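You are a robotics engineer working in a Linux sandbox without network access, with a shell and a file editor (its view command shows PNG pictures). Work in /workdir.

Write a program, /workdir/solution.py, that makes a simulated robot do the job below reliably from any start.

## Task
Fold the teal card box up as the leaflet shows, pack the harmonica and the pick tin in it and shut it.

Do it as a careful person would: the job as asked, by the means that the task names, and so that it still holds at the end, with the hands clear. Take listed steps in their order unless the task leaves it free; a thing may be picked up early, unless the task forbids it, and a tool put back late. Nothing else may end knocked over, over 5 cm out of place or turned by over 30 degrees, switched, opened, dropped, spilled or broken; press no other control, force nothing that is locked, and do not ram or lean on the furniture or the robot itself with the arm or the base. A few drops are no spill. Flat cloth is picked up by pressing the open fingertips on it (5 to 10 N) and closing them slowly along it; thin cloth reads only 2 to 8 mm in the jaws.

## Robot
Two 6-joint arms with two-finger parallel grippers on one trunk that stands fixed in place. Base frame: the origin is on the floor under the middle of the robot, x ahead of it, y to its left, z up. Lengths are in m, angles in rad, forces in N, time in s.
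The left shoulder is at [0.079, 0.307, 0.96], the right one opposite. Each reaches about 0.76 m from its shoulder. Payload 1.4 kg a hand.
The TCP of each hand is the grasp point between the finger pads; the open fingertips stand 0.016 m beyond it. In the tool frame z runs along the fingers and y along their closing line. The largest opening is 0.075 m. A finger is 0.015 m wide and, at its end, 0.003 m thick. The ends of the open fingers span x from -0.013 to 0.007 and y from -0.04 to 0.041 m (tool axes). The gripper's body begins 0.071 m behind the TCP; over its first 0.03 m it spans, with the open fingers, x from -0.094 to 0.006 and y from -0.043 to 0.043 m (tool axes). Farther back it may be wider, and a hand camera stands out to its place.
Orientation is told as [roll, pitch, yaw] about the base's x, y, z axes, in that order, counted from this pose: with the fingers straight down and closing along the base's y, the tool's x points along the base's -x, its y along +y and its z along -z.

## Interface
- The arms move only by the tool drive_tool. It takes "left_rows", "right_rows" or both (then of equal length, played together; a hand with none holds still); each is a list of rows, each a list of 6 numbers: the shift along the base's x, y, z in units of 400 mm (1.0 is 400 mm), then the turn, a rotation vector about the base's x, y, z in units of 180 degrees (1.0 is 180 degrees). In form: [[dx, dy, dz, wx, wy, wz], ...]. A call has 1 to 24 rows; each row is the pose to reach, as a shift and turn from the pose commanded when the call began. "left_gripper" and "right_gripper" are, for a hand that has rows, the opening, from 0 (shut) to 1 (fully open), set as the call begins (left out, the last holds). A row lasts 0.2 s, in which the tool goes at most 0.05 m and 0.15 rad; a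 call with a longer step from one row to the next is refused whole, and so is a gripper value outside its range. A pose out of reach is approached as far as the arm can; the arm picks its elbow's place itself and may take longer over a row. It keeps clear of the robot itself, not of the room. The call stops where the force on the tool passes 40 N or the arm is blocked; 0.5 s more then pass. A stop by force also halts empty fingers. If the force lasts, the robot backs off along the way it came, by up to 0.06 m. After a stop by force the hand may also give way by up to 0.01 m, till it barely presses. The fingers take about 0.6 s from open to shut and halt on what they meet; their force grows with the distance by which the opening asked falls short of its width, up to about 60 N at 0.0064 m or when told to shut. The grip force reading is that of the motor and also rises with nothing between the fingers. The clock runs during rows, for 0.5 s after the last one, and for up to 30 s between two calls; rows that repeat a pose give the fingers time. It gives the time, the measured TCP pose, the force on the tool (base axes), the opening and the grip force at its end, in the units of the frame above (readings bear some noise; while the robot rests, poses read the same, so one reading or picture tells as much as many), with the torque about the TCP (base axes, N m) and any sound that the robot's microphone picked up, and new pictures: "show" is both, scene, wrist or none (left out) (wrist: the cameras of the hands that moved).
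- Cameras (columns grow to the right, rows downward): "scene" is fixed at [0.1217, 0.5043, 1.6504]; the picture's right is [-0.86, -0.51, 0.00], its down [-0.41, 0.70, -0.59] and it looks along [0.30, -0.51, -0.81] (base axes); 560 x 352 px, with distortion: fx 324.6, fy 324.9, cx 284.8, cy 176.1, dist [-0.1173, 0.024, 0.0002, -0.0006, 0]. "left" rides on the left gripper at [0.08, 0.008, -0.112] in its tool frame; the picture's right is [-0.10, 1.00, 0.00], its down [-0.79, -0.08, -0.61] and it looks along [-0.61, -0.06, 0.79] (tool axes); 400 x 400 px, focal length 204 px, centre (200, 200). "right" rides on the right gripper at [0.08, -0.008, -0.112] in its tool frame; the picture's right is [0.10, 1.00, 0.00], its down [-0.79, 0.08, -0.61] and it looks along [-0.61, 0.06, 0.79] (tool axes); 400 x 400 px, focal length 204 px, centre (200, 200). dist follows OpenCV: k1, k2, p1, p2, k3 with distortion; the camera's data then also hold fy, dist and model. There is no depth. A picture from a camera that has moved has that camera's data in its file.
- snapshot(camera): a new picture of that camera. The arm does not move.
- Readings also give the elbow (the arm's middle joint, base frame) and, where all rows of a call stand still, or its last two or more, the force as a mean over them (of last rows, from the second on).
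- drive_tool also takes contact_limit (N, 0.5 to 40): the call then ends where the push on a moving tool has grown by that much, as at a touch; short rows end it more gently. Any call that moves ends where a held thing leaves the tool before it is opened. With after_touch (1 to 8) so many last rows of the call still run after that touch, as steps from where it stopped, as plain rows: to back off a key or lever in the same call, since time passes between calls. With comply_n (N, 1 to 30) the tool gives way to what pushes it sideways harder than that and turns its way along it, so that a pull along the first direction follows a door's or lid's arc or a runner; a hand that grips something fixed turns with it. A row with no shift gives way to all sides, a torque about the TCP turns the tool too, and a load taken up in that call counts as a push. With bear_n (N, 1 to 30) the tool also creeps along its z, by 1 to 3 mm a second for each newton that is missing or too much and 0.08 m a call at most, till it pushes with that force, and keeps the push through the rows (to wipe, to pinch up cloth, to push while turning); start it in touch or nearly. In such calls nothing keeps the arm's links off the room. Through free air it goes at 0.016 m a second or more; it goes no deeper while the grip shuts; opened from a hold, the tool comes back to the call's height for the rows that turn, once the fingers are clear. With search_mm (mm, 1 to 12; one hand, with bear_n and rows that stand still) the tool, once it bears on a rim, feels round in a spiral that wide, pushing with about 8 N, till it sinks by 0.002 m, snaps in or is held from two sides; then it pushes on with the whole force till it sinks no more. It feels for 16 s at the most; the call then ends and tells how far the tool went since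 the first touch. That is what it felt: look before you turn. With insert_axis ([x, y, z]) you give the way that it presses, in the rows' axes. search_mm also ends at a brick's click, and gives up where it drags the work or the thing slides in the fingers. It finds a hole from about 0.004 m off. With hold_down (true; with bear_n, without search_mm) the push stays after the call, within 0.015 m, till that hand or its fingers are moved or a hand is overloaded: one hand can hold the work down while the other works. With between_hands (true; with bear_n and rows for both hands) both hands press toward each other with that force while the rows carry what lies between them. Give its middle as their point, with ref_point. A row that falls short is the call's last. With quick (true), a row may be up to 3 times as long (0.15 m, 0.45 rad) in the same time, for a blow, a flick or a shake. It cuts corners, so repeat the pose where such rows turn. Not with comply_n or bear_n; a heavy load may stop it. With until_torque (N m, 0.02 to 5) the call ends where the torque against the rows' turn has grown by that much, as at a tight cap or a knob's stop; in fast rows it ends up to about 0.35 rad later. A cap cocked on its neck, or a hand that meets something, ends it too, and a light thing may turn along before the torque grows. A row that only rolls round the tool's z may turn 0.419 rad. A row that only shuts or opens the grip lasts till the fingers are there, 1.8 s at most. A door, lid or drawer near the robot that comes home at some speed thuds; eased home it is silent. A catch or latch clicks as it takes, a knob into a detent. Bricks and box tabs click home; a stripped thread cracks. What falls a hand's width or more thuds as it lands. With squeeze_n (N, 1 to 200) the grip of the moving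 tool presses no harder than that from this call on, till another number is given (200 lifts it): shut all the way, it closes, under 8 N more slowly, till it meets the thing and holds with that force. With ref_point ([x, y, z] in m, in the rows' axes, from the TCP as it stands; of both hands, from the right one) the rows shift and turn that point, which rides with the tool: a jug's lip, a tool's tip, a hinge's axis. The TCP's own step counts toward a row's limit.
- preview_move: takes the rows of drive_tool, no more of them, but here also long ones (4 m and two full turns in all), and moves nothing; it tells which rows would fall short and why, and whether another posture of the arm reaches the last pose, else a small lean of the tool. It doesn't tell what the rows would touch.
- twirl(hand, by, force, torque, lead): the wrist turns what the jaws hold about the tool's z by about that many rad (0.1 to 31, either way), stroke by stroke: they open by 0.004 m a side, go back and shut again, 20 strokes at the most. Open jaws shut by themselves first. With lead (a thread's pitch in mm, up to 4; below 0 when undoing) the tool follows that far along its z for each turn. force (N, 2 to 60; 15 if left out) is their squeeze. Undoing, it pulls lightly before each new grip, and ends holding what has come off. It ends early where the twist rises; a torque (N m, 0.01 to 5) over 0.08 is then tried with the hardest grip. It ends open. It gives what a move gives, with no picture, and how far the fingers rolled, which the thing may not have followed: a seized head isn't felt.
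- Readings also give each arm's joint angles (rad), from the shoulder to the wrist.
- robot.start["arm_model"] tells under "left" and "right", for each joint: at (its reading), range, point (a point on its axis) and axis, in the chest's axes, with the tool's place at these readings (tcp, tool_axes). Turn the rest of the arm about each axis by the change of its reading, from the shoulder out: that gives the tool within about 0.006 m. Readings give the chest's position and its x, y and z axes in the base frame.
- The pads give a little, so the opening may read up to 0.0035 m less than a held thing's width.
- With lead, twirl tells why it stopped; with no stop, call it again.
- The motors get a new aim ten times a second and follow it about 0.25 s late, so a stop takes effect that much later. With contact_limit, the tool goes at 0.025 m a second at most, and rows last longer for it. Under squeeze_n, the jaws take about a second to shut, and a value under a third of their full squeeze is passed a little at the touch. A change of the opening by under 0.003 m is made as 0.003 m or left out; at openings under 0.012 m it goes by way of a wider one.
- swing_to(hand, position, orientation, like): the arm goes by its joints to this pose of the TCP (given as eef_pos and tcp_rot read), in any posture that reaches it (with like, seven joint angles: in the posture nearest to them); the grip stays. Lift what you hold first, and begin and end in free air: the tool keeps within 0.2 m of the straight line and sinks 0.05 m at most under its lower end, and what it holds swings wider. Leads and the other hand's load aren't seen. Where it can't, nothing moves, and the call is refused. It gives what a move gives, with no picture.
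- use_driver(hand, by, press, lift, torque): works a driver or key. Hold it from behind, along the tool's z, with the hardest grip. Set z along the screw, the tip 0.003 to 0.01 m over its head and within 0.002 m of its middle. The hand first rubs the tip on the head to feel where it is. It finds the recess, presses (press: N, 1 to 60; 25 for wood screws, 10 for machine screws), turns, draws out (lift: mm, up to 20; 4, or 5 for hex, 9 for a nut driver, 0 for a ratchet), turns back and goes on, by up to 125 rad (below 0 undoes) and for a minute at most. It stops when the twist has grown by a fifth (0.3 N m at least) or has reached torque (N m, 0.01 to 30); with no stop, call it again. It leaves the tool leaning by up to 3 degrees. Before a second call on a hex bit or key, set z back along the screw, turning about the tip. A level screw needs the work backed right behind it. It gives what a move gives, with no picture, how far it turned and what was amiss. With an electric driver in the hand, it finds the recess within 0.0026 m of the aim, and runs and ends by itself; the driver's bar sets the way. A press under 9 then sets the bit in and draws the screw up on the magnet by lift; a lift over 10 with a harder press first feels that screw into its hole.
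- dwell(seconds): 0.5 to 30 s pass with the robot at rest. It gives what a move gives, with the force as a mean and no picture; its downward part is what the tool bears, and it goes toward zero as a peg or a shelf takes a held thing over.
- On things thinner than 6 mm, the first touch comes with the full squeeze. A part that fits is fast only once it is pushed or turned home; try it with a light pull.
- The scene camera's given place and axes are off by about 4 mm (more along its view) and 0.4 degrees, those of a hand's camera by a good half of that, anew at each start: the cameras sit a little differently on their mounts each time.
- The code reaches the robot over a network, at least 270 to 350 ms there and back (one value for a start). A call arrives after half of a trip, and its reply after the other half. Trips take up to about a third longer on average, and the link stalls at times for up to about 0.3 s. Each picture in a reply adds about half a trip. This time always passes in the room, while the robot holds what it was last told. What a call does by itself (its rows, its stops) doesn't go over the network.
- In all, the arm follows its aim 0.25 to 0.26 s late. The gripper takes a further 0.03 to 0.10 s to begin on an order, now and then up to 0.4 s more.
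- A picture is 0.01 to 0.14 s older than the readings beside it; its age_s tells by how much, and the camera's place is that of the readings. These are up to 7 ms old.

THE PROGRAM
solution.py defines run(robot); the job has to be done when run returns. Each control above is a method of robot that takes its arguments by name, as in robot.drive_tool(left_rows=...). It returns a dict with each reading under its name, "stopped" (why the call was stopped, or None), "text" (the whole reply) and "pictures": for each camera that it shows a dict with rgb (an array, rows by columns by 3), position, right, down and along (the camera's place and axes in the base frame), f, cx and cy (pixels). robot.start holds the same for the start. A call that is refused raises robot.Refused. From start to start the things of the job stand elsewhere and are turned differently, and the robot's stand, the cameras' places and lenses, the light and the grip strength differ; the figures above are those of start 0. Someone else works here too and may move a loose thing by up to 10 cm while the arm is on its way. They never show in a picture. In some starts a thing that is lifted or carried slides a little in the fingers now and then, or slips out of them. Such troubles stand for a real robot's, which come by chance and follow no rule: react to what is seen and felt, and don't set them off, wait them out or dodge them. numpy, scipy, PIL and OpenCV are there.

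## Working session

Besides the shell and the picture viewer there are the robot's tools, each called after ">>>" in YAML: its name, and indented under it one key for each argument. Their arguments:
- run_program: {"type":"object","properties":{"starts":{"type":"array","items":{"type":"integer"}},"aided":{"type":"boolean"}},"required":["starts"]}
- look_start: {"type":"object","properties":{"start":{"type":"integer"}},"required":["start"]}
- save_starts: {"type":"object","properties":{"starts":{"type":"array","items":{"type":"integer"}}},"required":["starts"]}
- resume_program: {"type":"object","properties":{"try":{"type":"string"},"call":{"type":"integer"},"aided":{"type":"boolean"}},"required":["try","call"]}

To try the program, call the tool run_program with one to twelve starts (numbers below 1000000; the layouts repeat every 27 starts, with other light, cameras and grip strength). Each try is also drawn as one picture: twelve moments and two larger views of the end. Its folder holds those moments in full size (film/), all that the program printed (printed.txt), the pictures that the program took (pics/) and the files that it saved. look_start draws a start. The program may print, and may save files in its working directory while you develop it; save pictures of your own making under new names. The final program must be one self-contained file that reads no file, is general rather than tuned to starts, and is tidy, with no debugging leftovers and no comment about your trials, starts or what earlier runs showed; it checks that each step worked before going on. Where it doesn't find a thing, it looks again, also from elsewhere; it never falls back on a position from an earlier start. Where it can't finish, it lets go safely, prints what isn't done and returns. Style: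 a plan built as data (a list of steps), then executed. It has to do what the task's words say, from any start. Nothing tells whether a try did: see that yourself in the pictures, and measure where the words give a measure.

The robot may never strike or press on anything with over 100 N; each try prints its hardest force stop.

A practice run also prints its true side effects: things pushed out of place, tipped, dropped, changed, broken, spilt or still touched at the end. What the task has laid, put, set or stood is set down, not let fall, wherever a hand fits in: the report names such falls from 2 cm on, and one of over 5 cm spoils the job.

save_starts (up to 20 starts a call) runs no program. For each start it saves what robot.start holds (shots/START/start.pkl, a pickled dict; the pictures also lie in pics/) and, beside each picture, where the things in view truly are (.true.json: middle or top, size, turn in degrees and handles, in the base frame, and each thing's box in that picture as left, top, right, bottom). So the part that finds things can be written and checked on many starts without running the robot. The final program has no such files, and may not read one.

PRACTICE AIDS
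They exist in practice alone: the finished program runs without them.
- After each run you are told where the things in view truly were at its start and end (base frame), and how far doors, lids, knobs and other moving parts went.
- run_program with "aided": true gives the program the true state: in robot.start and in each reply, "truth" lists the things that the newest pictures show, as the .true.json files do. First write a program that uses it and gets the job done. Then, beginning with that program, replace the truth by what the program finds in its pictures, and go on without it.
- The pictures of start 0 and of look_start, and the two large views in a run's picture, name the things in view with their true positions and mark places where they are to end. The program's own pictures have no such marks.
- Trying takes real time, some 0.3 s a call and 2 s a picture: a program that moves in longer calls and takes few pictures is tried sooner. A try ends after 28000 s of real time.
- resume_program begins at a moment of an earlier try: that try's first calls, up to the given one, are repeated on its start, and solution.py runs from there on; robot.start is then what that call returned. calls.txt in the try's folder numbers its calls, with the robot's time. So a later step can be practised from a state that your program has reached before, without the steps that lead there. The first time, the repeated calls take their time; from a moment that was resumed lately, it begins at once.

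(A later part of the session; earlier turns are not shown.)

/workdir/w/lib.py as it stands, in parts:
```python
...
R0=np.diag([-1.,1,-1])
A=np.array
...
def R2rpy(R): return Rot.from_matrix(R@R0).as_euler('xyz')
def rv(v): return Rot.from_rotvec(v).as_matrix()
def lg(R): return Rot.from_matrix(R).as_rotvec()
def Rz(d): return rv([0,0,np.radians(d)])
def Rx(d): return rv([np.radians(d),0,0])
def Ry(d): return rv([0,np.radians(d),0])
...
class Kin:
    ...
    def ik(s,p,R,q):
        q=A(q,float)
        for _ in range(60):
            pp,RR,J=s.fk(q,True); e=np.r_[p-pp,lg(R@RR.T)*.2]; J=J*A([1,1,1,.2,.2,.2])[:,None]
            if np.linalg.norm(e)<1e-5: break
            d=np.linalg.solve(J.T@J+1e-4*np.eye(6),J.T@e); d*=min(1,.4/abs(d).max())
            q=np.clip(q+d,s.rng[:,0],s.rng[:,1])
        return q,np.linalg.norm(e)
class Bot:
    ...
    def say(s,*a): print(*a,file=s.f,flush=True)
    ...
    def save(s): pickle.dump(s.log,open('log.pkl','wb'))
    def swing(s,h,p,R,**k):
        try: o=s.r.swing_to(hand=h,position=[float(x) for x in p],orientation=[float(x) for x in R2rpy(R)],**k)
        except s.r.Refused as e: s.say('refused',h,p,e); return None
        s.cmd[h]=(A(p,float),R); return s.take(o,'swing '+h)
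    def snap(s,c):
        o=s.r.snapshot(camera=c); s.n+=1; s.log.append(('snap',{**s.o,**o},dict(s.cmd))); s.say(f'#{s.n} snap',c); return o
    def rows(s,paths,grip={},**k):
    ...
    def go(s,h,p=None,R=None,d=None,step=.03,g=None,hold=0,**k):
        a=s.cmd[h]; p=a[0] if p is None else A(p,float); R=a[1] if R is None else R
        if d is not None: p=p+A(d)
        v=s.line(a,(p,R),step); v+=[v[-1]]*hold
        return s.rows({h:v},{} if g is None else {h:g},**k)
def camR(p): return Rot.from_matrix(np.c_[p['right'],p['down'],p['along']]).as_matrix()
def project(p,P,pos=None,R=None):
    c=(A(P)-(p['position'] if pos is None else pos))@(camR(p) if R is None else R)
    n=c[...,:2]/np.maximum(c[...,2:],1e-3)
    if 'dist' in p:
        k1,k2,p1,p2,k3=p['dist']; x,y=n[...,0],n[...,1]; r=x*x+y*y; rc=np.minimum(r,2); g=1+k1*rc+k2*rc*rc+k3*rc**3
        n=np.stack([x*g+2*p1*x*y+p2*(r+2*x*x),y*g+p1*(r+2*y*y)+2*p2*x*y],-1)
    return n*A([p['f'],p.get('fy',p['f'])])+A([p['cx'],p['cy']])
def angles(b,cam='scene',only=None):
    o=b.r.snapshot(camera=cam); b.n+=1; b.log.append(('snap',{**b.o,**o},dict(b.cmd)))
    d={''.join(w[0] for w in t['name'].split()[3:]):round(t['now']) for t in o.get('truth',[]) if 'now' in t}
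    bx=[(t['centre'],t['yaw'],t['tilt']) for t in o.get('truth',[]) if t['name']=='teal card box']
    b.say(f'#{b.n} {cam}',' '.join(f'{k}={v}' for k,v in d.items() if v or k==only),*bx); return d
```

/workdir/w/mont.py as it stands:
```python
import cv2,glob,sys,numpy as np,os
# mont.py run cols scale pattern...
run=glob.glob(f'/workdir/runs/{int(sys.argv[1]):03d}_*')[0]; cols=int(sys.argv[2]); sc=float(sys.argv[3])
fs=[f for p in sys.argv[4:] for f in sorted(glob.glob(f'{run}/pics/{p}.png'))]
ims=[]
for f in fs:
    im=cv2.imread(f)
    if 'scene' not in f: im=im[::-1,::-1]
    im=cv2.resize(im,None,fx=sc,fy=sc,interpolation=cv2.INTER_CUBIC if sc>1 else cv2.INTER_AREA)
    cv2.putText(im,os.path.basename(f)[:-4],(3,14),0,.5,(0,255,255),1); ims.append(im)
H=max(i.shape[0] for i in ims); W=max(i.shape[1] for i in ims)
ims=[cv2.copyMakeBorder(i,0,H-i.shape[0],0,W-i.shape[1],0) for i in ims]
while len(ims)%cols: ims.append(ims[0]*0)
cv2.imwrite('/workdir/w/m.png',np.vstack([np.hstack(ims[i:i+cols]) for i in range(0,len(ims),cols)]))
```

```bash
cd /workdir; cat runs/009_start17/log.txt; python3 w/mont.py 9 4 1 '0[0-9][1-9]_left'
```

```text
#1 t=1.1 l [284.9,175.3,1021.6] e[0.1,0.0,0.0] 0.1d F[0.5,0.2,0.3] w38.0 
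#2 t=2.8 r [280.5,-431.1,962.0] e[0.0,-0.1,0.0] 0.1d F[0.6,0.0,-0.7] w0.0 
#3 t=4.5 r [407.3,14.8,826.6] e[-0.7,3.3,2.1] 0.9d F[-0.3,0.0,1.5] w0.0 
#4 t=7.4 r [408.5,15.2,766.1] e[0.5,3.7,36.6] 3.2d F[-3.8,-5.8,14.2] w0.0 
lean 15 30
#5 t=8.9 l [433.6,191.3,818.0] e[-0.1,0.8,-2.4] 0.5d F[-2.7,1.1,0.6] w38.0 
#6 t=11.2 l [435.3,190.1,768.5] e[1.8,1.6,8.1] 0.4d F[-2.7,0.5,5.4] w38.0 
#7 t=14.5 l [433.2,170.1,768.1] e[3.7,27.4,4.7] 4.9d F[-2.1,7.6,4.9] w38.5 
#8 t=16.3 l [433.1,170.3,770.6] e[3.6,27.6,-7.8] 5.1d F[0.0,5.1,0.0] w38.6 
#9 left ls=2 ([0.427, 0.059, 0.751], -95.0, 0)
#10 t=18.2 l [433.1,169.7,775.4] e[3.7,28.0,-11.0] 5.3d F[0.4,5.3,-1.2] w38.6 
#11 left ls=8 ([0.427, 0.059, 0.751], -95.0, 0)
#12 t=20.0 l [432.9,169.3,779.6] e[3.6,28.6,-12.8] 5.5d F[3.4,5.0,-2.0] w38.5 
#13 left ls=12 ([0.427, 0.059, 0.751], -95.0, 0)
#14 t=21.8 l [429.5,142.4,792.9] e[0.4,3.7,-5.5] 1.5d F[-1.4,0.3,0.1] w38.0 
#15 left ls=0 ([0.427, 0.059, 0.751], -95.0, 0)
#16 t=23.7 l [432.7,183.2,816.1] e[-0.3,0.6,-4.3] 0.6d F[0.9,-2.1,0.1] w38.0 
lean 5 30
#17 t=24.8 l [434.3,187.5,816.8] e[0.9,0.3,-0.8] 0.3d F[6.3,-0.4,-0.7] w38.0 
#18 t=27.1 l [435.1,185.2,766.6] e[1.9,-0.0,9.0] 0.4d F[-1.6,1.8,4.9] w38.0 
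#19 t=30.3 l [432.7,167.3,767.5] e[3.5,27.9,6.9] 4.4d F[-3.6,8.4,4.7] w38.2 
#20 t=32.0 l [432.5,167.3,769.5] e[3.3,27.9,-6.1] 4.7d F[1.3,5.9,-1.1] w38.5 
#21 left ls=3 ([0.427, 0.06, 0.751], -95.0, 0)
#22 t=34.0 l [432.5,167.0,773.3] e[3.4,28.6,-10.3] 5.2d F[1.9,4.8,-2.0] w38.5 
#23 left ls=8 ([0.427, 0.06, 0.751], -95.0, 0)
#24 t=35.7 l [427.3,148.8,780.3] e[-1.7,11.4,-9.3] 2.5d F[1.1,-0.2,-2.0] w38.0 
#25 left ls=0 ([0.427, 0.06, 0.751], -95.0, 0)
#26 t=37.7 l [432.4,180.3,813.4] e[-0.3,1.0,-4.2] 0.7d F[0.5,-1.3,-1.1] w38.0 
lean 25 35
#27 t=38.9 l [433.6,195.3,820.0] e[-0.4,1.0,-2.5] 0.8d F[2.2,0.6,0.8] w38.0 
#28 t=41.1 l [434.8,193.4,770.2] e[1.0,1.1,7.7] 0.5d F[0.0,1.5,4.7] w38.0 
#29 t=44.5 l [435.7,173.7,769.8] e[6.3,32.2,4.3] 5.4d F[-2.8,10.2,8.2] w38.5 
#30 t=46.2 l [435.9,174.0,771.3] e[6.5,32.5,-9.2] 5.8d F[4.1,6.4,-0.9] w38.6 
#31 left ls=0 ([0.427, 0.06, 0.751], -95.0, 0)
#32 t=48.2 l [435.4,173.8,774.6] e[6.1,33.3,-13.9] 6.4d F[1.5,6.4,-0.7] w38.6 
#33 left ls=4 ([0.427, 0.06, 0.751], -95.0, 0)
#34 t=50.0 l [435.3,172.9,779.6] e[6.1,33.4,-14.9] 6.8d F[1.2,7.8,-1.7] w38.7 
#35 left ls=10 ([0.427, 0.06, 0.751], -95.0, 0)
#36 t=51.6 l [429.1,142.9,794.7] e[0.1,5.4,-5.8] 1.6d F[0.3,1.0,-1.7] w38.0 
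#37 left ls=0 ([0.427, 0.06, 0.751], -95.0, 0)
#38 t=53.6 l [431.5,186.8,817.1] e[-1.8,0.5,-5.4] 0.9d F[1.3,-0.8,-0.9] w38.0 
```

```bash
cd /workdir; cat w/lib.py > solution.py; cat >> solution.py <<'E'
def run(robot):
    b=Bot(robot)
    Rb=Rz(-95); cb=A([.425,.057,.75])
    B=lambda x,y,z: cb+Rb@A([x,y,z])*1e-3
    b.go('left',g=.5); b.go('right',g=0)
    Rh=Rz(-5)@Rx(25)@R0; th=A([-.003,0,.016])
    b.swing('right',B(40,-10,60)-Rh@th,Rh)
    b.go('right',p=B(40,-10,-35)-Rh@th,step=.01)
    t=A([-.003,.019,.016])
    for lean,over in ((15,32),(15,45),(25,50)):
        b.say('lean',lean,over)
        Rl=Rz(-5)@Rx(-lean)@R0
        b.swing('left',B(-148,0,50)-Rl@t,Rl)
        G=lambda x,z,step=.004,**k: b.go('left',p=B(x,0,z)-Rl@t,step=step,**k)
        G(-146,-10,.01)
        x=-130+over
        G(x,-7)
        b.rows({'left':[(B(x+dx,0,z)-Rl@t,Rl) for dx,z in ((0,8),(1,18),(3,26),(7,32),(13,36),(20,38))]})
        a=angles(b,'left','ls')
        b.go('left',d=[0,0,.04]); G(-150,70,.02)
        a=angles(b,'left','ls')
        if a.get('ls',0)>8: break
    b.go('left',hold=20);b.go('left',hold=20); angles(b,'left','ls')
    b.save()
E
```

```text
(no output)
```

>>> run_program:
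  starts: [17]
  aided: true

```text
start 17: the program ran to its end; ended at 45 s after 23 calls; force stops 0; side effects: gift box is still touched; picture: runs/010_start17/film.png
truly, at the start (base frame, m): teal card box middle [0.425, 0.057, 0.751], turned -95.0 degrees; harmonica middle [0.44, 0.288, 0.76], turned 178.0 degrees; teal card box inside top [0.427, 0.056, 0.753], turned -95.0 degrees; pick tin middle [0.453, -0.138, 0.759], turned -65.0 degrees; teal card box left front ear middle [0.353, 0.173, 0.751], turned to -0.0 degrees (shut 90.0, open 0.0); teal card box inner wall middle [0.292, 0.068, 0.751], turned to -0.0 degrees (shut 90.0, open 0.0); teal card box wall top middle [0.318, 0.066, 0.751], turned to -0.0 degrees (shut 90.0, open 0.0); teal card box front wall middle [0.345, 0.064, 0.751], turned to -0.0 degrees (shut 90.0, open 0.0); teal card box left side middle [0.435, 0.166, 0.751], turned to -0.0 degrees (shut 90.0, open 0.0); green plug middle [0.562, -0.424, 0.757], turned 90.0 degrees; teal card box right front ear middle [0.334, -0.046, 0.751], turned to -0.0 degrees (shut 90.0, open 0.0); green plug middle [0.562, -0.466, 0.757], turned 90.0 degrees; red plug middle [0.562, -0.383, 0.757], turned 90.0 degrees; teal card box left back ear middle [0.514, 0.159, 0.751], turned to 0.0 degrees (shut 90.0, open 0.0); red plug middle [0.562, -0.341, 0.757], turned 90.0 degrees; teal card box back wall middle [0.505, 0.05, 0.751], turned to -0.0 degrees (shut 90.0, open 0.0)
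truly, at the end (base frame, m): teal card box middle [0.427, 0.061, 0.751], turned -95.0 degrees; harmonica middle [0.44, 0.288, 0.76], turned 178.0 degrees; teal card box inside top [0.429, 0.061, 0.753], turned -95.0 degrees; pick tin middle [0.453, -0.138, 0.759], turned -65.0 degrees; teal card box right side middle [0.418, -0.049, 0.752], turned to 0.1 degrees (shut 90.0, open 0.0); teal card box left side middle [0.437, 0.169, 0.76], turned to 21.4 degrees (shut 90.0, open 0.0); teal card box front wall middle [0.347, 0.068, 0.752], turned to 0.0 degrees (shut 90.0, open 0.0); teal card box right front ear middle [0.336, -0.041, 0.752], turned to -0.0 degrees (shut 90.0, open 0.0); teal card box right back ear middle [0.497, -0.055, 0.752], turned to 0.0 degrees (shut 90.0, open 0.0); teal card box back wall middle [0.507, 0.054, 0.751], turned to 0.1 degrees (shut 90.0, open 0.0); teal card box left front ear middle [0.355, 0.176, 0.76], turned to 0.0 degrees (shut 90.0, open 0.0); teal card box wall top middle [0.321, 0.07, 0.752], turned to -0.0 degrees (shut 90.0, open 0.0); teal card box left back ear middle [0.516, 0.162, 0.76], turned to 0.2 degrees (shut 90.0, open 0.0); teal card box inner wall middle [0.294, 0.073, 0.752], turned to -0.0 degrees (shut 90.0, open 0.0); teal card box right lid wing middle [0.576, -0.051, 0.752], turned to -0.0 degrees (shut 90.0, open 0.0); teal card box lid middle [0.582, 0.048, 0.752], turned to -0.1 degrees (shut 90.0, open 0.0)
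truly, parts that move: teal card box left front ear turns from 90 (shut) to 0 (open) degrees: -0 at the start, -0 to -0 on the way, 0 at the end; teal card box inner wall turns from 90 (shut) to 0 (open) degrees: -0 at the start, -0 to -0 on the way, -0 at the end; teal card box wall top turns from 90 (shut) to 0 (open) degrees: -0 at the start, -0 to -0 on the way, -0 at the end; teal card box front wall turns from 90 (shut) to 0 (open) degrees: -0 at the start, -0 to -0 on the way, 0 at the end; teal card box left side turns from 90 (shut) to 0 (open) degrees: -0 at the start, -0 to 43.1 on the way, 21.4 at the end; teal card box right front ear turns from 90 (shut) to 0 (open) degrees: -0 at the start, -0 to -0 on the way, -0 at the end; teal card box left back ear turns from 90 (shut) to 0 (open) degrees: 0 at the start, 0 to 0.2 on the way, 0.2 at the end; teal card box back wall turns from 90 (shut) to 0 (open) degrees: -0 at the start, -0 to 0.1 on the way, 0.1 at the end
```

```bash
cd /workdir; cat runs/010_start17/log.txt; python3 w/mont.py 10 4 1 '0[0-9][1-9]_left'
```

```text
#1 t=1.1 l [284.9,175.3,1021.6] e[0.1,0.0,0.0] 0.1d F[0.5,0.2,0.3] w38.0 
#2 t=2.8 r [280.5,-431.1,962.0] e[0.0,-0.1,0.0] 0.1d F[0.6,0.0,-0.7] w0.0 
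#3 t=4.5 r [407.3,14.8,826.6] e[-0.7,3.3,2.1] 0.9d F[-0.3,0.0,1.5] w0.0 
#4 t=7.4 r [409.7,15.6,766.2] e[1.7,4.1,36.7] 3.2d F[-5.0,-6.0,13.6] w0.0 
lean 15 32
#5 t=8.9 l [432.3,190.7,816.4] e[-1.4,0.2,-4.0] 0.8d F[2.1,0.9,0.6] w38.0 
#6 t=11.2 l [435.9,189.7,768.6] e[2.4,1.2,8.2] 0.4d F[-1.1,0.3,5.3] w38.0 
#7 t=14.7 l [433.6,170.6,768.3] e[4.3,29.9,4.9] 5.2d F[-1.2,7.6,5.4] w38.6 
#8 t=16.8 l [428.4,126.1,802.9] e[0.8,5.3,-5.5] 1.2d F[-0.1,0.2,-0.4] w38.0 
#9 left ls=0 ([0.427, 0.06, 0.751], -95.0, 0)
#10 t=18.5 l [428.0,126.0,843.4] e[0.4,5.2,-5.0] 1.1d F[-2.4,0.2,-2.5] w38.0 
#11 t=20.3 l [433.3,193.0,837.4] e[-0.5,0.5,-3.0] 0.6d F[6.3,-2.1,-1.3] w38.0 
#12 left ls=0 ([0.427, 0.06, 0.751], -95.0, 0)
lean 15 45
#13 t=21.9 l [435.1,191.5,823.1] e[1.4,1.0,2.7] 0.5d F[0.2,-0.8,1.3] w38.0 
#14 t=24.1 l [435.5,190.0,768.8] e[2.0,1.5,8.4] 0.5d F[0.3,0.2,6.0] w38.0 
#15 t=28.2 l [434.3,168.8,767.2] e[6.1,41.0,3.8] 7.9d F[-5.0,10.4,4.7] w38.8 
#16 t=30.3 l [433.2,155.8,800.2] e[6.8,47.9,-8.2] 9.4d F[-1.4,11.1,3.0] w38.9 
#17 left ls=43 ([0.427, 0.061, 0.751], -95.0, 0)
#18 t=32.1 l [427.9,112.3,843.6] e[1.5,4.4,-4.8] 1.3d F[0.7,0.5,-1.7] w38.0 
#19 t=33.9 l [432.1,192.7,835.9] e[-1.7,0.2,-4.5] 0.9d F[4.1,-1.1,-0.3] w38.0 
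#20 left ls=21 ([0.427, 0.061, 0.751], -95.0, 0)
#21 t=39.5 l [432.0,192.7,836.0] e[-1.8,0.2,-4.4] 0.9d F[2.0,-0.9,-0.2] w38.0 
#22 t=44.6 l [432.1,192.8,836.1] e[-1.7,0.3,-4.3] 0.9d F[0.9,-0.3,-1.0] w38.0 
#23 left ls=21 ([0.427, 0.061, 0.751], -95.0, 0)
```

```bash
cd /workdir; cat > w/vis.py <<'E'
from scipy.ndimage import map_coordinates
TABLE=.75; THICK=.0016
def mirror(poly): return [(-x,y) for x,y in poly[::-1]]
def both(half): return half+mirror(half)
SIDE=[(86.5,-53.3),(134,-53.3),(134,53.3),(86.5,53.3)]
FEAR=[(89,-53.3),(89,-111.6),(123,-111.6),(132.5,-94),(132.5,-53.3)]
BEAR=[(89,53.3),(132.5,53.3),(132.5,89),(123,106.5),(89,106.5)]
WING=[(82,108),(90,110),(100,117.5),(110,130),(121,152),(121,185),(82,199)]
# name: parent, point on the crease, axis, outline in the flat blank (mm)
PANELS={'base':(None,(0,0),(1,0),both([(86.5,-56.5),(86.5,56.7)])),
 'rs':('base',(86.5,0),(0,-1),SIDE),'ls':('base',(-86.5,0),(0,1),mirror(SIDE)),
 'rfe':('rs',(110,-53.3),(-1,0),FEAR),'lfe':('ls',(-110,-53.3),(-1,0),mirror(FEAR)),
 'rbe':('rs',(110,53.3),(1,0),BEAR),'lbe':('ls',(-110,53.3),(1,0),mirror(BEAR)),
 'fw':('base',(0,-56.5),(-1,0),both([(87,-103.8),(87,-56.5)])),
 'wt':('fw',(0,-103.8),(-1,0),both([(84,-110.5),(84,-103.8)])),
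 'iw':('wt',(0,-110.5),(-1,0),both([(81,-155),(84,-110.5)])),
 'bw':('base',(0,56.7),(1,0),both([(87,56.7),(87,103.6)])),
 'l':('bw',(0,103.6),(1,0),both([(83,103.6),(83,206.8)])),
 'lf':('l',(0,206.8),(1,0),both([(78,206.8),(67,245.2)])),
 'rlw':('l',(82,155),(0,-1),WING),'llw':('l',(-82,155),(0,1),mirror(WING))}
NAMES=list(PANELS)
def teal(rgb):
    f=rgb.astype('f4'); return ((f[...,1]+f[...,2])/2-f[...,0])/(f.sum(-1)/3+20)
E
cat > w/c.py <<'E'
exec(open('w/lib.py').read());exec(open('w/vis.py').read())
L=pickle.load(open('runs/006_start17/log.pkl','rb'))
P=[(c,p) for w,o,_ in L if w=='snap' for c,p in o['pictures'].items()]
P=[P[i] for i in (0,1,2,3,4,5,11,12,13)]
Rb=Rz(-95); cb=A([.425,.057,.75])
# outline chains (right half, counter-clockwise)
chains=[[(0,-155),(30,-155)],[(34,-157.5),(62,-157.5)],[(66,-155),(81,-155),(84,-113)],[(89,-111.6),(123,-111.6),(132.5,-94),(132.5,-54)],[(134,-53),(134,53)],[(132.5,54),(132.5,89),(123,106.5),(100,106.5)],[(100,117.5),(110,130),(121,152),(121,185),(84,199)],[(78,208),(67,245.2),(0,245.2)],[(30,-47.5),(66,-47.5)],[(66,-52),(30,-52)]]
V=A([v for c in chains for v in c],float); S=[];k=0
for c in chains:
    for i in range(len(c)-1):
        n=int(np.linalg.norm(A(c[i+1])-c[i])/2.5)
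        S+=[(k+i,t,m) for t in (np.arange(n)+1)/(n+1) for m in (1,-1)]
    k+=len(c)
S=A(S); I=S[:,0].astype(int)
def pts(V):
    q=V[I]*(1-S[:,1:2])+V[I+1]*S[:,1:2]; d=V[I+1]-V[I]; d/=np.linalg.norm(d,axis=1)[:,None]
    f=lambda a,z:np.c_[a[:,0]*S[:,2],a[:,1],0*I+z]*1e-3@Rb.T
    return f(q,1.6)+cb,f(d,0),f(np.c_[d[:,1],-d[:,0]],0)
def pose(p,x): tip=p['position']+p['along']*.14; r=rv(x[3:]); return tip+r@(p['position']-tip)+x[:3], r@camR(p)
T=[cv2.GaussianBlur(teal(p['rgb']),(0,0),.6) for c,p in P]
x=np.zeros(6*len(P)+V.size); n6=6*len(P)
sig=np.ones_like(V)*3
for v in ((134,-53),(134,53)): sig[(V==v).all(1),0]=.02
sig[V[:,1]==-111.6,1]=.02; sig[V[:,1]==106.5,1]=.02;sig[V[:,1]==245.2,1]=.02
for W,free in ((25,0),(12,0),(5,0),(3,1),(2.5,1),(2,1)):
    D=[]; Q,Tn,N=pts(V+x[n6:].reshape(-1,2))
    for i,(c,p) in enumerate(P):
        ps=pose(p,x[6*i:6*i+6]); uv=project(p,Q,*ps); n=project(p,Q+N,*ps)-uv; tt=project(p,Q+Tn,*ps)-uv
        n2=np.c_[tt[:,1],-tt[:,0]]; n2/=np.linalg.norm(n2,axis=1)[:,None]; n2*=np.sign((n2*n).sum(1))[:,None]
        s=np.arange(-W-1,W+1.1,.125); q=uv[:,None]+n2[:,None]*s[:,None]
        v=map_coordinates(T[i],[q[...,1]-.5,q[...,0]-.5],order=1,cval=np.nan); g=v[:,:-16]-v[:,16:]
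        ok=np.isfinite(g).all(1); g=np.nan_to_num(g); k=g.argmax(1); ok&=g.max(1)>.2
        ok&=~((uv[:,1]>165)&(abs(uv[:,0]-200)<(uv[:,1]-150)*.8))&(uv[:,1]<275)
        if not free: ok&=I<len(V)-4
        D.append((ok,n2,uv+n2*s[k+8][:,None]))
    def res(x):
        Q=pts(V+x[n6:].reshape(-1,2))[0]
        return np.concatenate([((project(p,Q,*pose(p,x[6*i:6*i+6]))-D[i][2])*D[i][1]).sum(1)[D[i][0]] for i,(c,p) in enumerate(P)]+[x[:n6]/np.tile([.008]*3+[.06]*3,len(P)),x[n6:]/(sig.ravel() if free else .01)])
    r=least_squares(res,x,loss='soft_l1',f_scale=.4,x_scale='jac',max_nfev=15); x=r.x
print(np.median(abs(r.fun)))
print(np.round(V+x[n6:].reshape(-1,2),1).tolist())
for i,(c,p) in enumerate(P): print(c,D[i][0].sum(),np.round(x[6*i:6*i+3]*1e3,1),np.round(np.degrees(x[6*i+3:6*i+6]),1))
E
python3 w/c.py
```

```text
0.24662220530027976
[[-0.0, -154.5], [30.0, -154.4], [34.0, -157.5], [62.0, -157.2], [66.0, -154.4], [81.5, -154.2], [84.3, -113.0], [89.0, -111.6], [122.3, -111.6], [132.3, -91.9], [132.2, -54.0], [134.0, -53.1], [133.9, 52.9], [131.8, 54.0], [131.5, 87.4], [122.1, 106.5], [100.0, 106.5], [99.5, 117.9], [109.4, 130.7], [120.8, 151.8], [120.8, 184.2], [84.1, 199.3], [77.0, 207.8], [65.6, 245.2], [-0.0, 245.2], [30.0, -47.4], [66.0, -47.6], [66.0, -50.9], [30.0, -51.1]]
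left 303 [ 2.7  2.6 -3.5] [-1.8  1.6  0.6]
left 212 [-0.8  1.2 -4.8] [-0.9  1.   0.1]
left 304 [-2.4  5.  -6.2] [-1.   1.4  0.8]
left 328 [-3.2  3.4 -4. ] [-1.5  1.1  0.8]
left 210 [-2.9  5.2 -4.7] [-0.9  1.7  0.6]
left 315 [ 2.4  1.6 -2.4] [-0.9  1.3  0.8]
right 155 [ -5.2  -4.9 -20.1] [-5.  -3.2 -5.1]
right 131 [  1.9 -15.1  -5.9] [ 1.8  2.3 -3.3]
right 307 [  3.1 -10.8  -4.6] [ 0.1  4.1 -2.8]
```

```bash
cd /workdir; python3 - <<'E'
s=open('w/lib.py').read()
s=s.replace("def rv(v): return Rot.from_rotvec(v).as_matrix()","def rv(v): return cv2.Rodrigues(np.array(v,float))[0]")
open('w/lib.py','w').write(s)
E
cat w/lib.py > solution.py; cat >> solution.py <<'E'
def run(robot):
    b=Bot(robot); s=robot.start
    c=A([t['centre'] for t in s['truth'] if t['name']=='teal card box'][0])
    b.go('left',g=0); b.go('right',g=0)
    rng=np.random.default_rng(0)
    for h,m in (('left',1),('right',-1)):
        o='right' if h=='left' else 'left'
        b.swing(o,[.3,-.4*m,.95],R0)
        K=Kin(s['arm_model'][h],A(s['chest position'])); n=0
        while n<22:
            R=Rx(rng.uniform(-35,10)*m)@Ry(rng.uniform(-30,15))@Rz(-m*rng.uniform(-60,150))@R0
            p=c+[rng.uniform(-.08,.06),m*rng.uniform(-.04,.1),rng.uniform(.07,.12)]
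            q,e=K.ik(p,R,[0,.3,1.6,1.2,1.57,0])
            if e>1e-4 or (q<K.rng[:,0]+.1).any() or (q>K.rng[:,1]-.1).any(): continue
            if b.swing(h,p,R): b.snap(h); n+=1
        b.swing(h,[.3,.4*m,.95],R0)
    b.snap('scene'); b.log.insert(0,('start',s,None))
    b.save()
E
```

```text
(no output)
```

>>> run_program:
  starts: [17,3]
  aided: true

```text
start 17: the program ran to its end; ended at 103 s after 95 calls; force stops 0; side effects: none; picture: runs/011_start17/film.png
truly, at the start (base frame, m): teal card box middle [0.425, 0.057, 0.751], turned -95.0 degrees; harmonica middle [0.44, 0.288, 0.76], turned 178.0 degrees; teal card box inside top [0.427, 0.056, 0.753], turned -95.0 degrees; pick tin middle [0.453, -0.138, 0.759], turned -65.0 degrees; teal card box left front ear middle [0.353, 0.173, 0.751], turned to -0.0 degrees (shut 90.0, open 0.0); teal card box inner wall middle [0.292, 0.068, 0.751], turned to -0.0 degrees (shut 90.0, open 0.0); teal card box wall top middle [0.318, 0.066, 0.751], turned to -0.0 degrees (shut 90.0, open 0.0); teal card box front wall middle [0.345, 0.064, 0.751], turned to -0.0 degrees (shut 90.0, open 0.0); teal card box left side middle [0.435, 0.166, 0.751], turned to -0.0 degrees (shut 90.0, open 0.0); green plug middle [0.562, -0.424, 0.757], turned 90.0 degrees; teal card box right front ear middle [0.334, -0.046, 0.751], turned to -0.0 degrees (shut 90.0, open 0.0); green plug middle [0.562, -0.466, 0.757], turned 90.0 degrees; red plug middle [0.562, -0.383, 0.757], turned 90.0 degrees; teal card box left back ear middle [0.514, 0.159, 0.751], turned to 0.0 degrees (shut 90.0, open 0.0); red plug middle [0.562, -0.341, 0.757], turned 90.0 degrees; teal card box back wall middle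 [0.505, 0.05, 0.751], turned to -0.0 degrees (shut 90.0, open 0.0)
truly, at the end (base frame, m): teal card box middle [0.425, 0.057, 0.751], turned -95.0 degrees; harmonica middle [0.44, 0.288, 0.76], turned 178.0 degrees; teal card box inside top [0.427, 0.056, 0.753], turned -95.0 degrees; pick tin middle [0.453, -0.138, 0.759], turned -65.0 degrees; teal card box left front ear middle [0.353, 0.173, 0.751], turned to -0.0 degrees (shut 90.0, open 0.0); teal card box left side middle [0.435, 0.166, 0.751], turned to -0.0 degrees (shut 90.0, open 0.0); teal card box left back ear middle [0.514, 0.159, 0.751], turned to 0.0 degrees (shut 90.0, open 0.0); teal card box inner wall middle [0.292, 0.068, 0.751], turned to -0.0 degrees (shut 90.0, open 0.0); teal card box wall top middle [0.318, 0.066, 0.751], turned to -0.0 degrees (shut 90.0, open 0.0); teal card box front wall middle [0.345, 0.064, 0.751], turned to -0.0 degrees (shut 90.0, open 0.0); teal card box right front ear middle [0.334, -0.046, 0.751], turned to -0.0 degrees (shut 90.0, open 0.0); synthesizer tune knob middle [0.658, -0.546, 0.814], turned to 135.0 degrees (shut 0.0, open 270.0); teal card box right side middle [0.416, -0.053, 0.751], turned to -0.0 degrees (shut 90.0, open 0.0); patch synthesizer middle [0.602, -0.63, 0.779], turned -90.0 degrees; orange t-shirt middle [0.684, 0.469, 0.784], its own corners (two of the hem, then the upper outer ends) [[0.764, 0.474, 0.751], [0.693, 0.461, 0.751], [0.631, 0.564, 0.751], [0.738, 0.408, 0.751]], the middle of its top edge [0.604, 0.481, 0.76], 17% lying open; synthesizer speed knob middle [0.658, -0.602, 0.814], turned to 135.0 degrees (shut 0.0, open 270.0)
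truly, parts that move: teal card box left front ear turns from 90 (shut) to 0 (open) degrees: -0 at the start, -0 to -0 on the way, -0 at the end; teal card box inner wall turns from 90 (shut) to 0 (open) degrees: -0 at the start, -0 to -0 on the way, -0 at the end; teal card box wall top turns from 90 (shut) to 0 (open) degrees: -0 at the start, -0 to -0 on the way, -0 at the end; teal card box front wall turns from 90 (shut) to 0 (open) degrees: -0 at the start, -0 to -0 on the way, -0 at the end; teal card box left side turns from 90 (shut) to 0 (open) degrees: -0 at the start, -0 to -0 on the way, -0 at the end; teal card box right front ear turns from 90 (shut) to 0 (open) degrees: -0 at the start, -0 to -0 on the way, -0 at the end; teal card box left back ear turns from 90 (shut) to 0 (open) degrees: 0 at the start, 0 to 0 on the way, 0 at the end; teal card box back wall turns from 90 (shut) to 0 (open) degrees: -0 at the start, -0 to -0 on the way, -0 at the end

start 3: the program ran to its end; ended at 106 s after 95 calls; force stops 0; side effects: none; picture: runs/011_start3/film.png
truly, at the start (base frame, m): teal card box middle [0.485, -0.059, 0.751], turned -90.0 degrees; harmonica middle [0.492, 0.273, 0.76], turned 141.0 degrees; teal card box inside top [0.487, -0.059, 0.753], turned -90.0 degrees; pick tin middle [0.522, -0.254, 0.759], turned -83.0 degrees; teal card box right front ear middle [0.402, -0.168, 0.751], turned to -0.0 degrees (shut 90.0, open 0.0); red plug middle [0.612, -0.483, 0.757], turned 90.0 degrees; red plug middle [0.612, -0.441, 0.757], turned 90.0 degrees; green plug middle [0.612, -0.524, 0.757], turned 90.0 degrees; green plug middle [0.612, -0.566, 0.757], turned 90.0 degrees
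truly, at the end (base frame, m): teal card box middle [0.485, -0.059, 0.751], turned -90.0 degrees; harmonica middle [0.492, 0.273, 0.76], turned 141.0 degrees; teal card box inside top [0.487, -0.059, 0.753], turned -90.0 degrees; pick tin middle [0.522, -0.254, 0.759], turned -83.0 degrees; teal card box right front ear middle [0.402, -0.168, 0.751], turned to -0.0 degrees (shut 90.0, open 0.0); teal card box right side middle [0.484, -0.169, 0.751], turned to -0.0 degrees (shut 90.0, open 0.0); red plug middle [0.612, -0.441, 0.757], turned 90.0 degrees; red plug middle [0.612, -0.483, 0.757], turned 90.0 degrees; green plug middle [0.612, -0.524, 0.757], turned 90.0 degrees; teal card box inner wall middle [0.351, -0.058, 0.751], turned to -0.0 degrees (shut 90.0, open 0.0); teal card box right back ear middle [0.564, -0.169, 0.751], turned to 0.0 degrees (shut 90.0, open 0.0); teal card box wall top middle [0.378, -0.058, 0.751], turned to -0.0 degrees (shut 90.0, open 0.0); green plug middle [0.612, -0.566, 0.757], turned 90.0 degrees; teal card box front wall middle [0.405, -0.058, 0.751], turned to -0.0 degrees (shut 90.0, open 0.0); teal card box left front ear middle [0.403, 0.052, 0.751], turned to -0.0 degrees (shut 90.0, open 0.0); teal card box left side middle [0.486, 0.051, 0.751], turned to -0.0 degrees (shut 90.0, open 0.0)
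truly, parts that move: teal card box right front ear turns from 90 (shut) to 0 (open) degrees: -0 at the start, -0 to -0 on the way, -0 at the end; teal card box right side turns from 90 (shut) to 0 (open) degrees: -0 at the start, -0 to -0 on the way, -0 at the end; teal card box inner wall turns from 90 (shut) to 0 (open) degrees: -0 at the start, -0 to -0 on the way, -0 at the end; teal card box right back ear turns from 90 (shut) to 0 (open) degrees: 0 at the start, 0 to 0 on the way, 0 at the end; teal card box wall top turns from 90 (shut) to 0 (open) degrees: -0 at the start, -0 to -0 on the way, -0 at the end; teal card box front wall turns from 90 (shut) to 0 (open) degrees: -0 at the start, -0 to -0 on the way, -0 at the end; teal card box left front ear turns from 90 (shut) to 0 (open) degrees: -0 at the start, -0 to -0 on the way, -0 at the end; teal card box left side turns from 90 (shut) to 0 (open) degrees: -0 at the start, -0 to -0 on the way, -0 at the end
```

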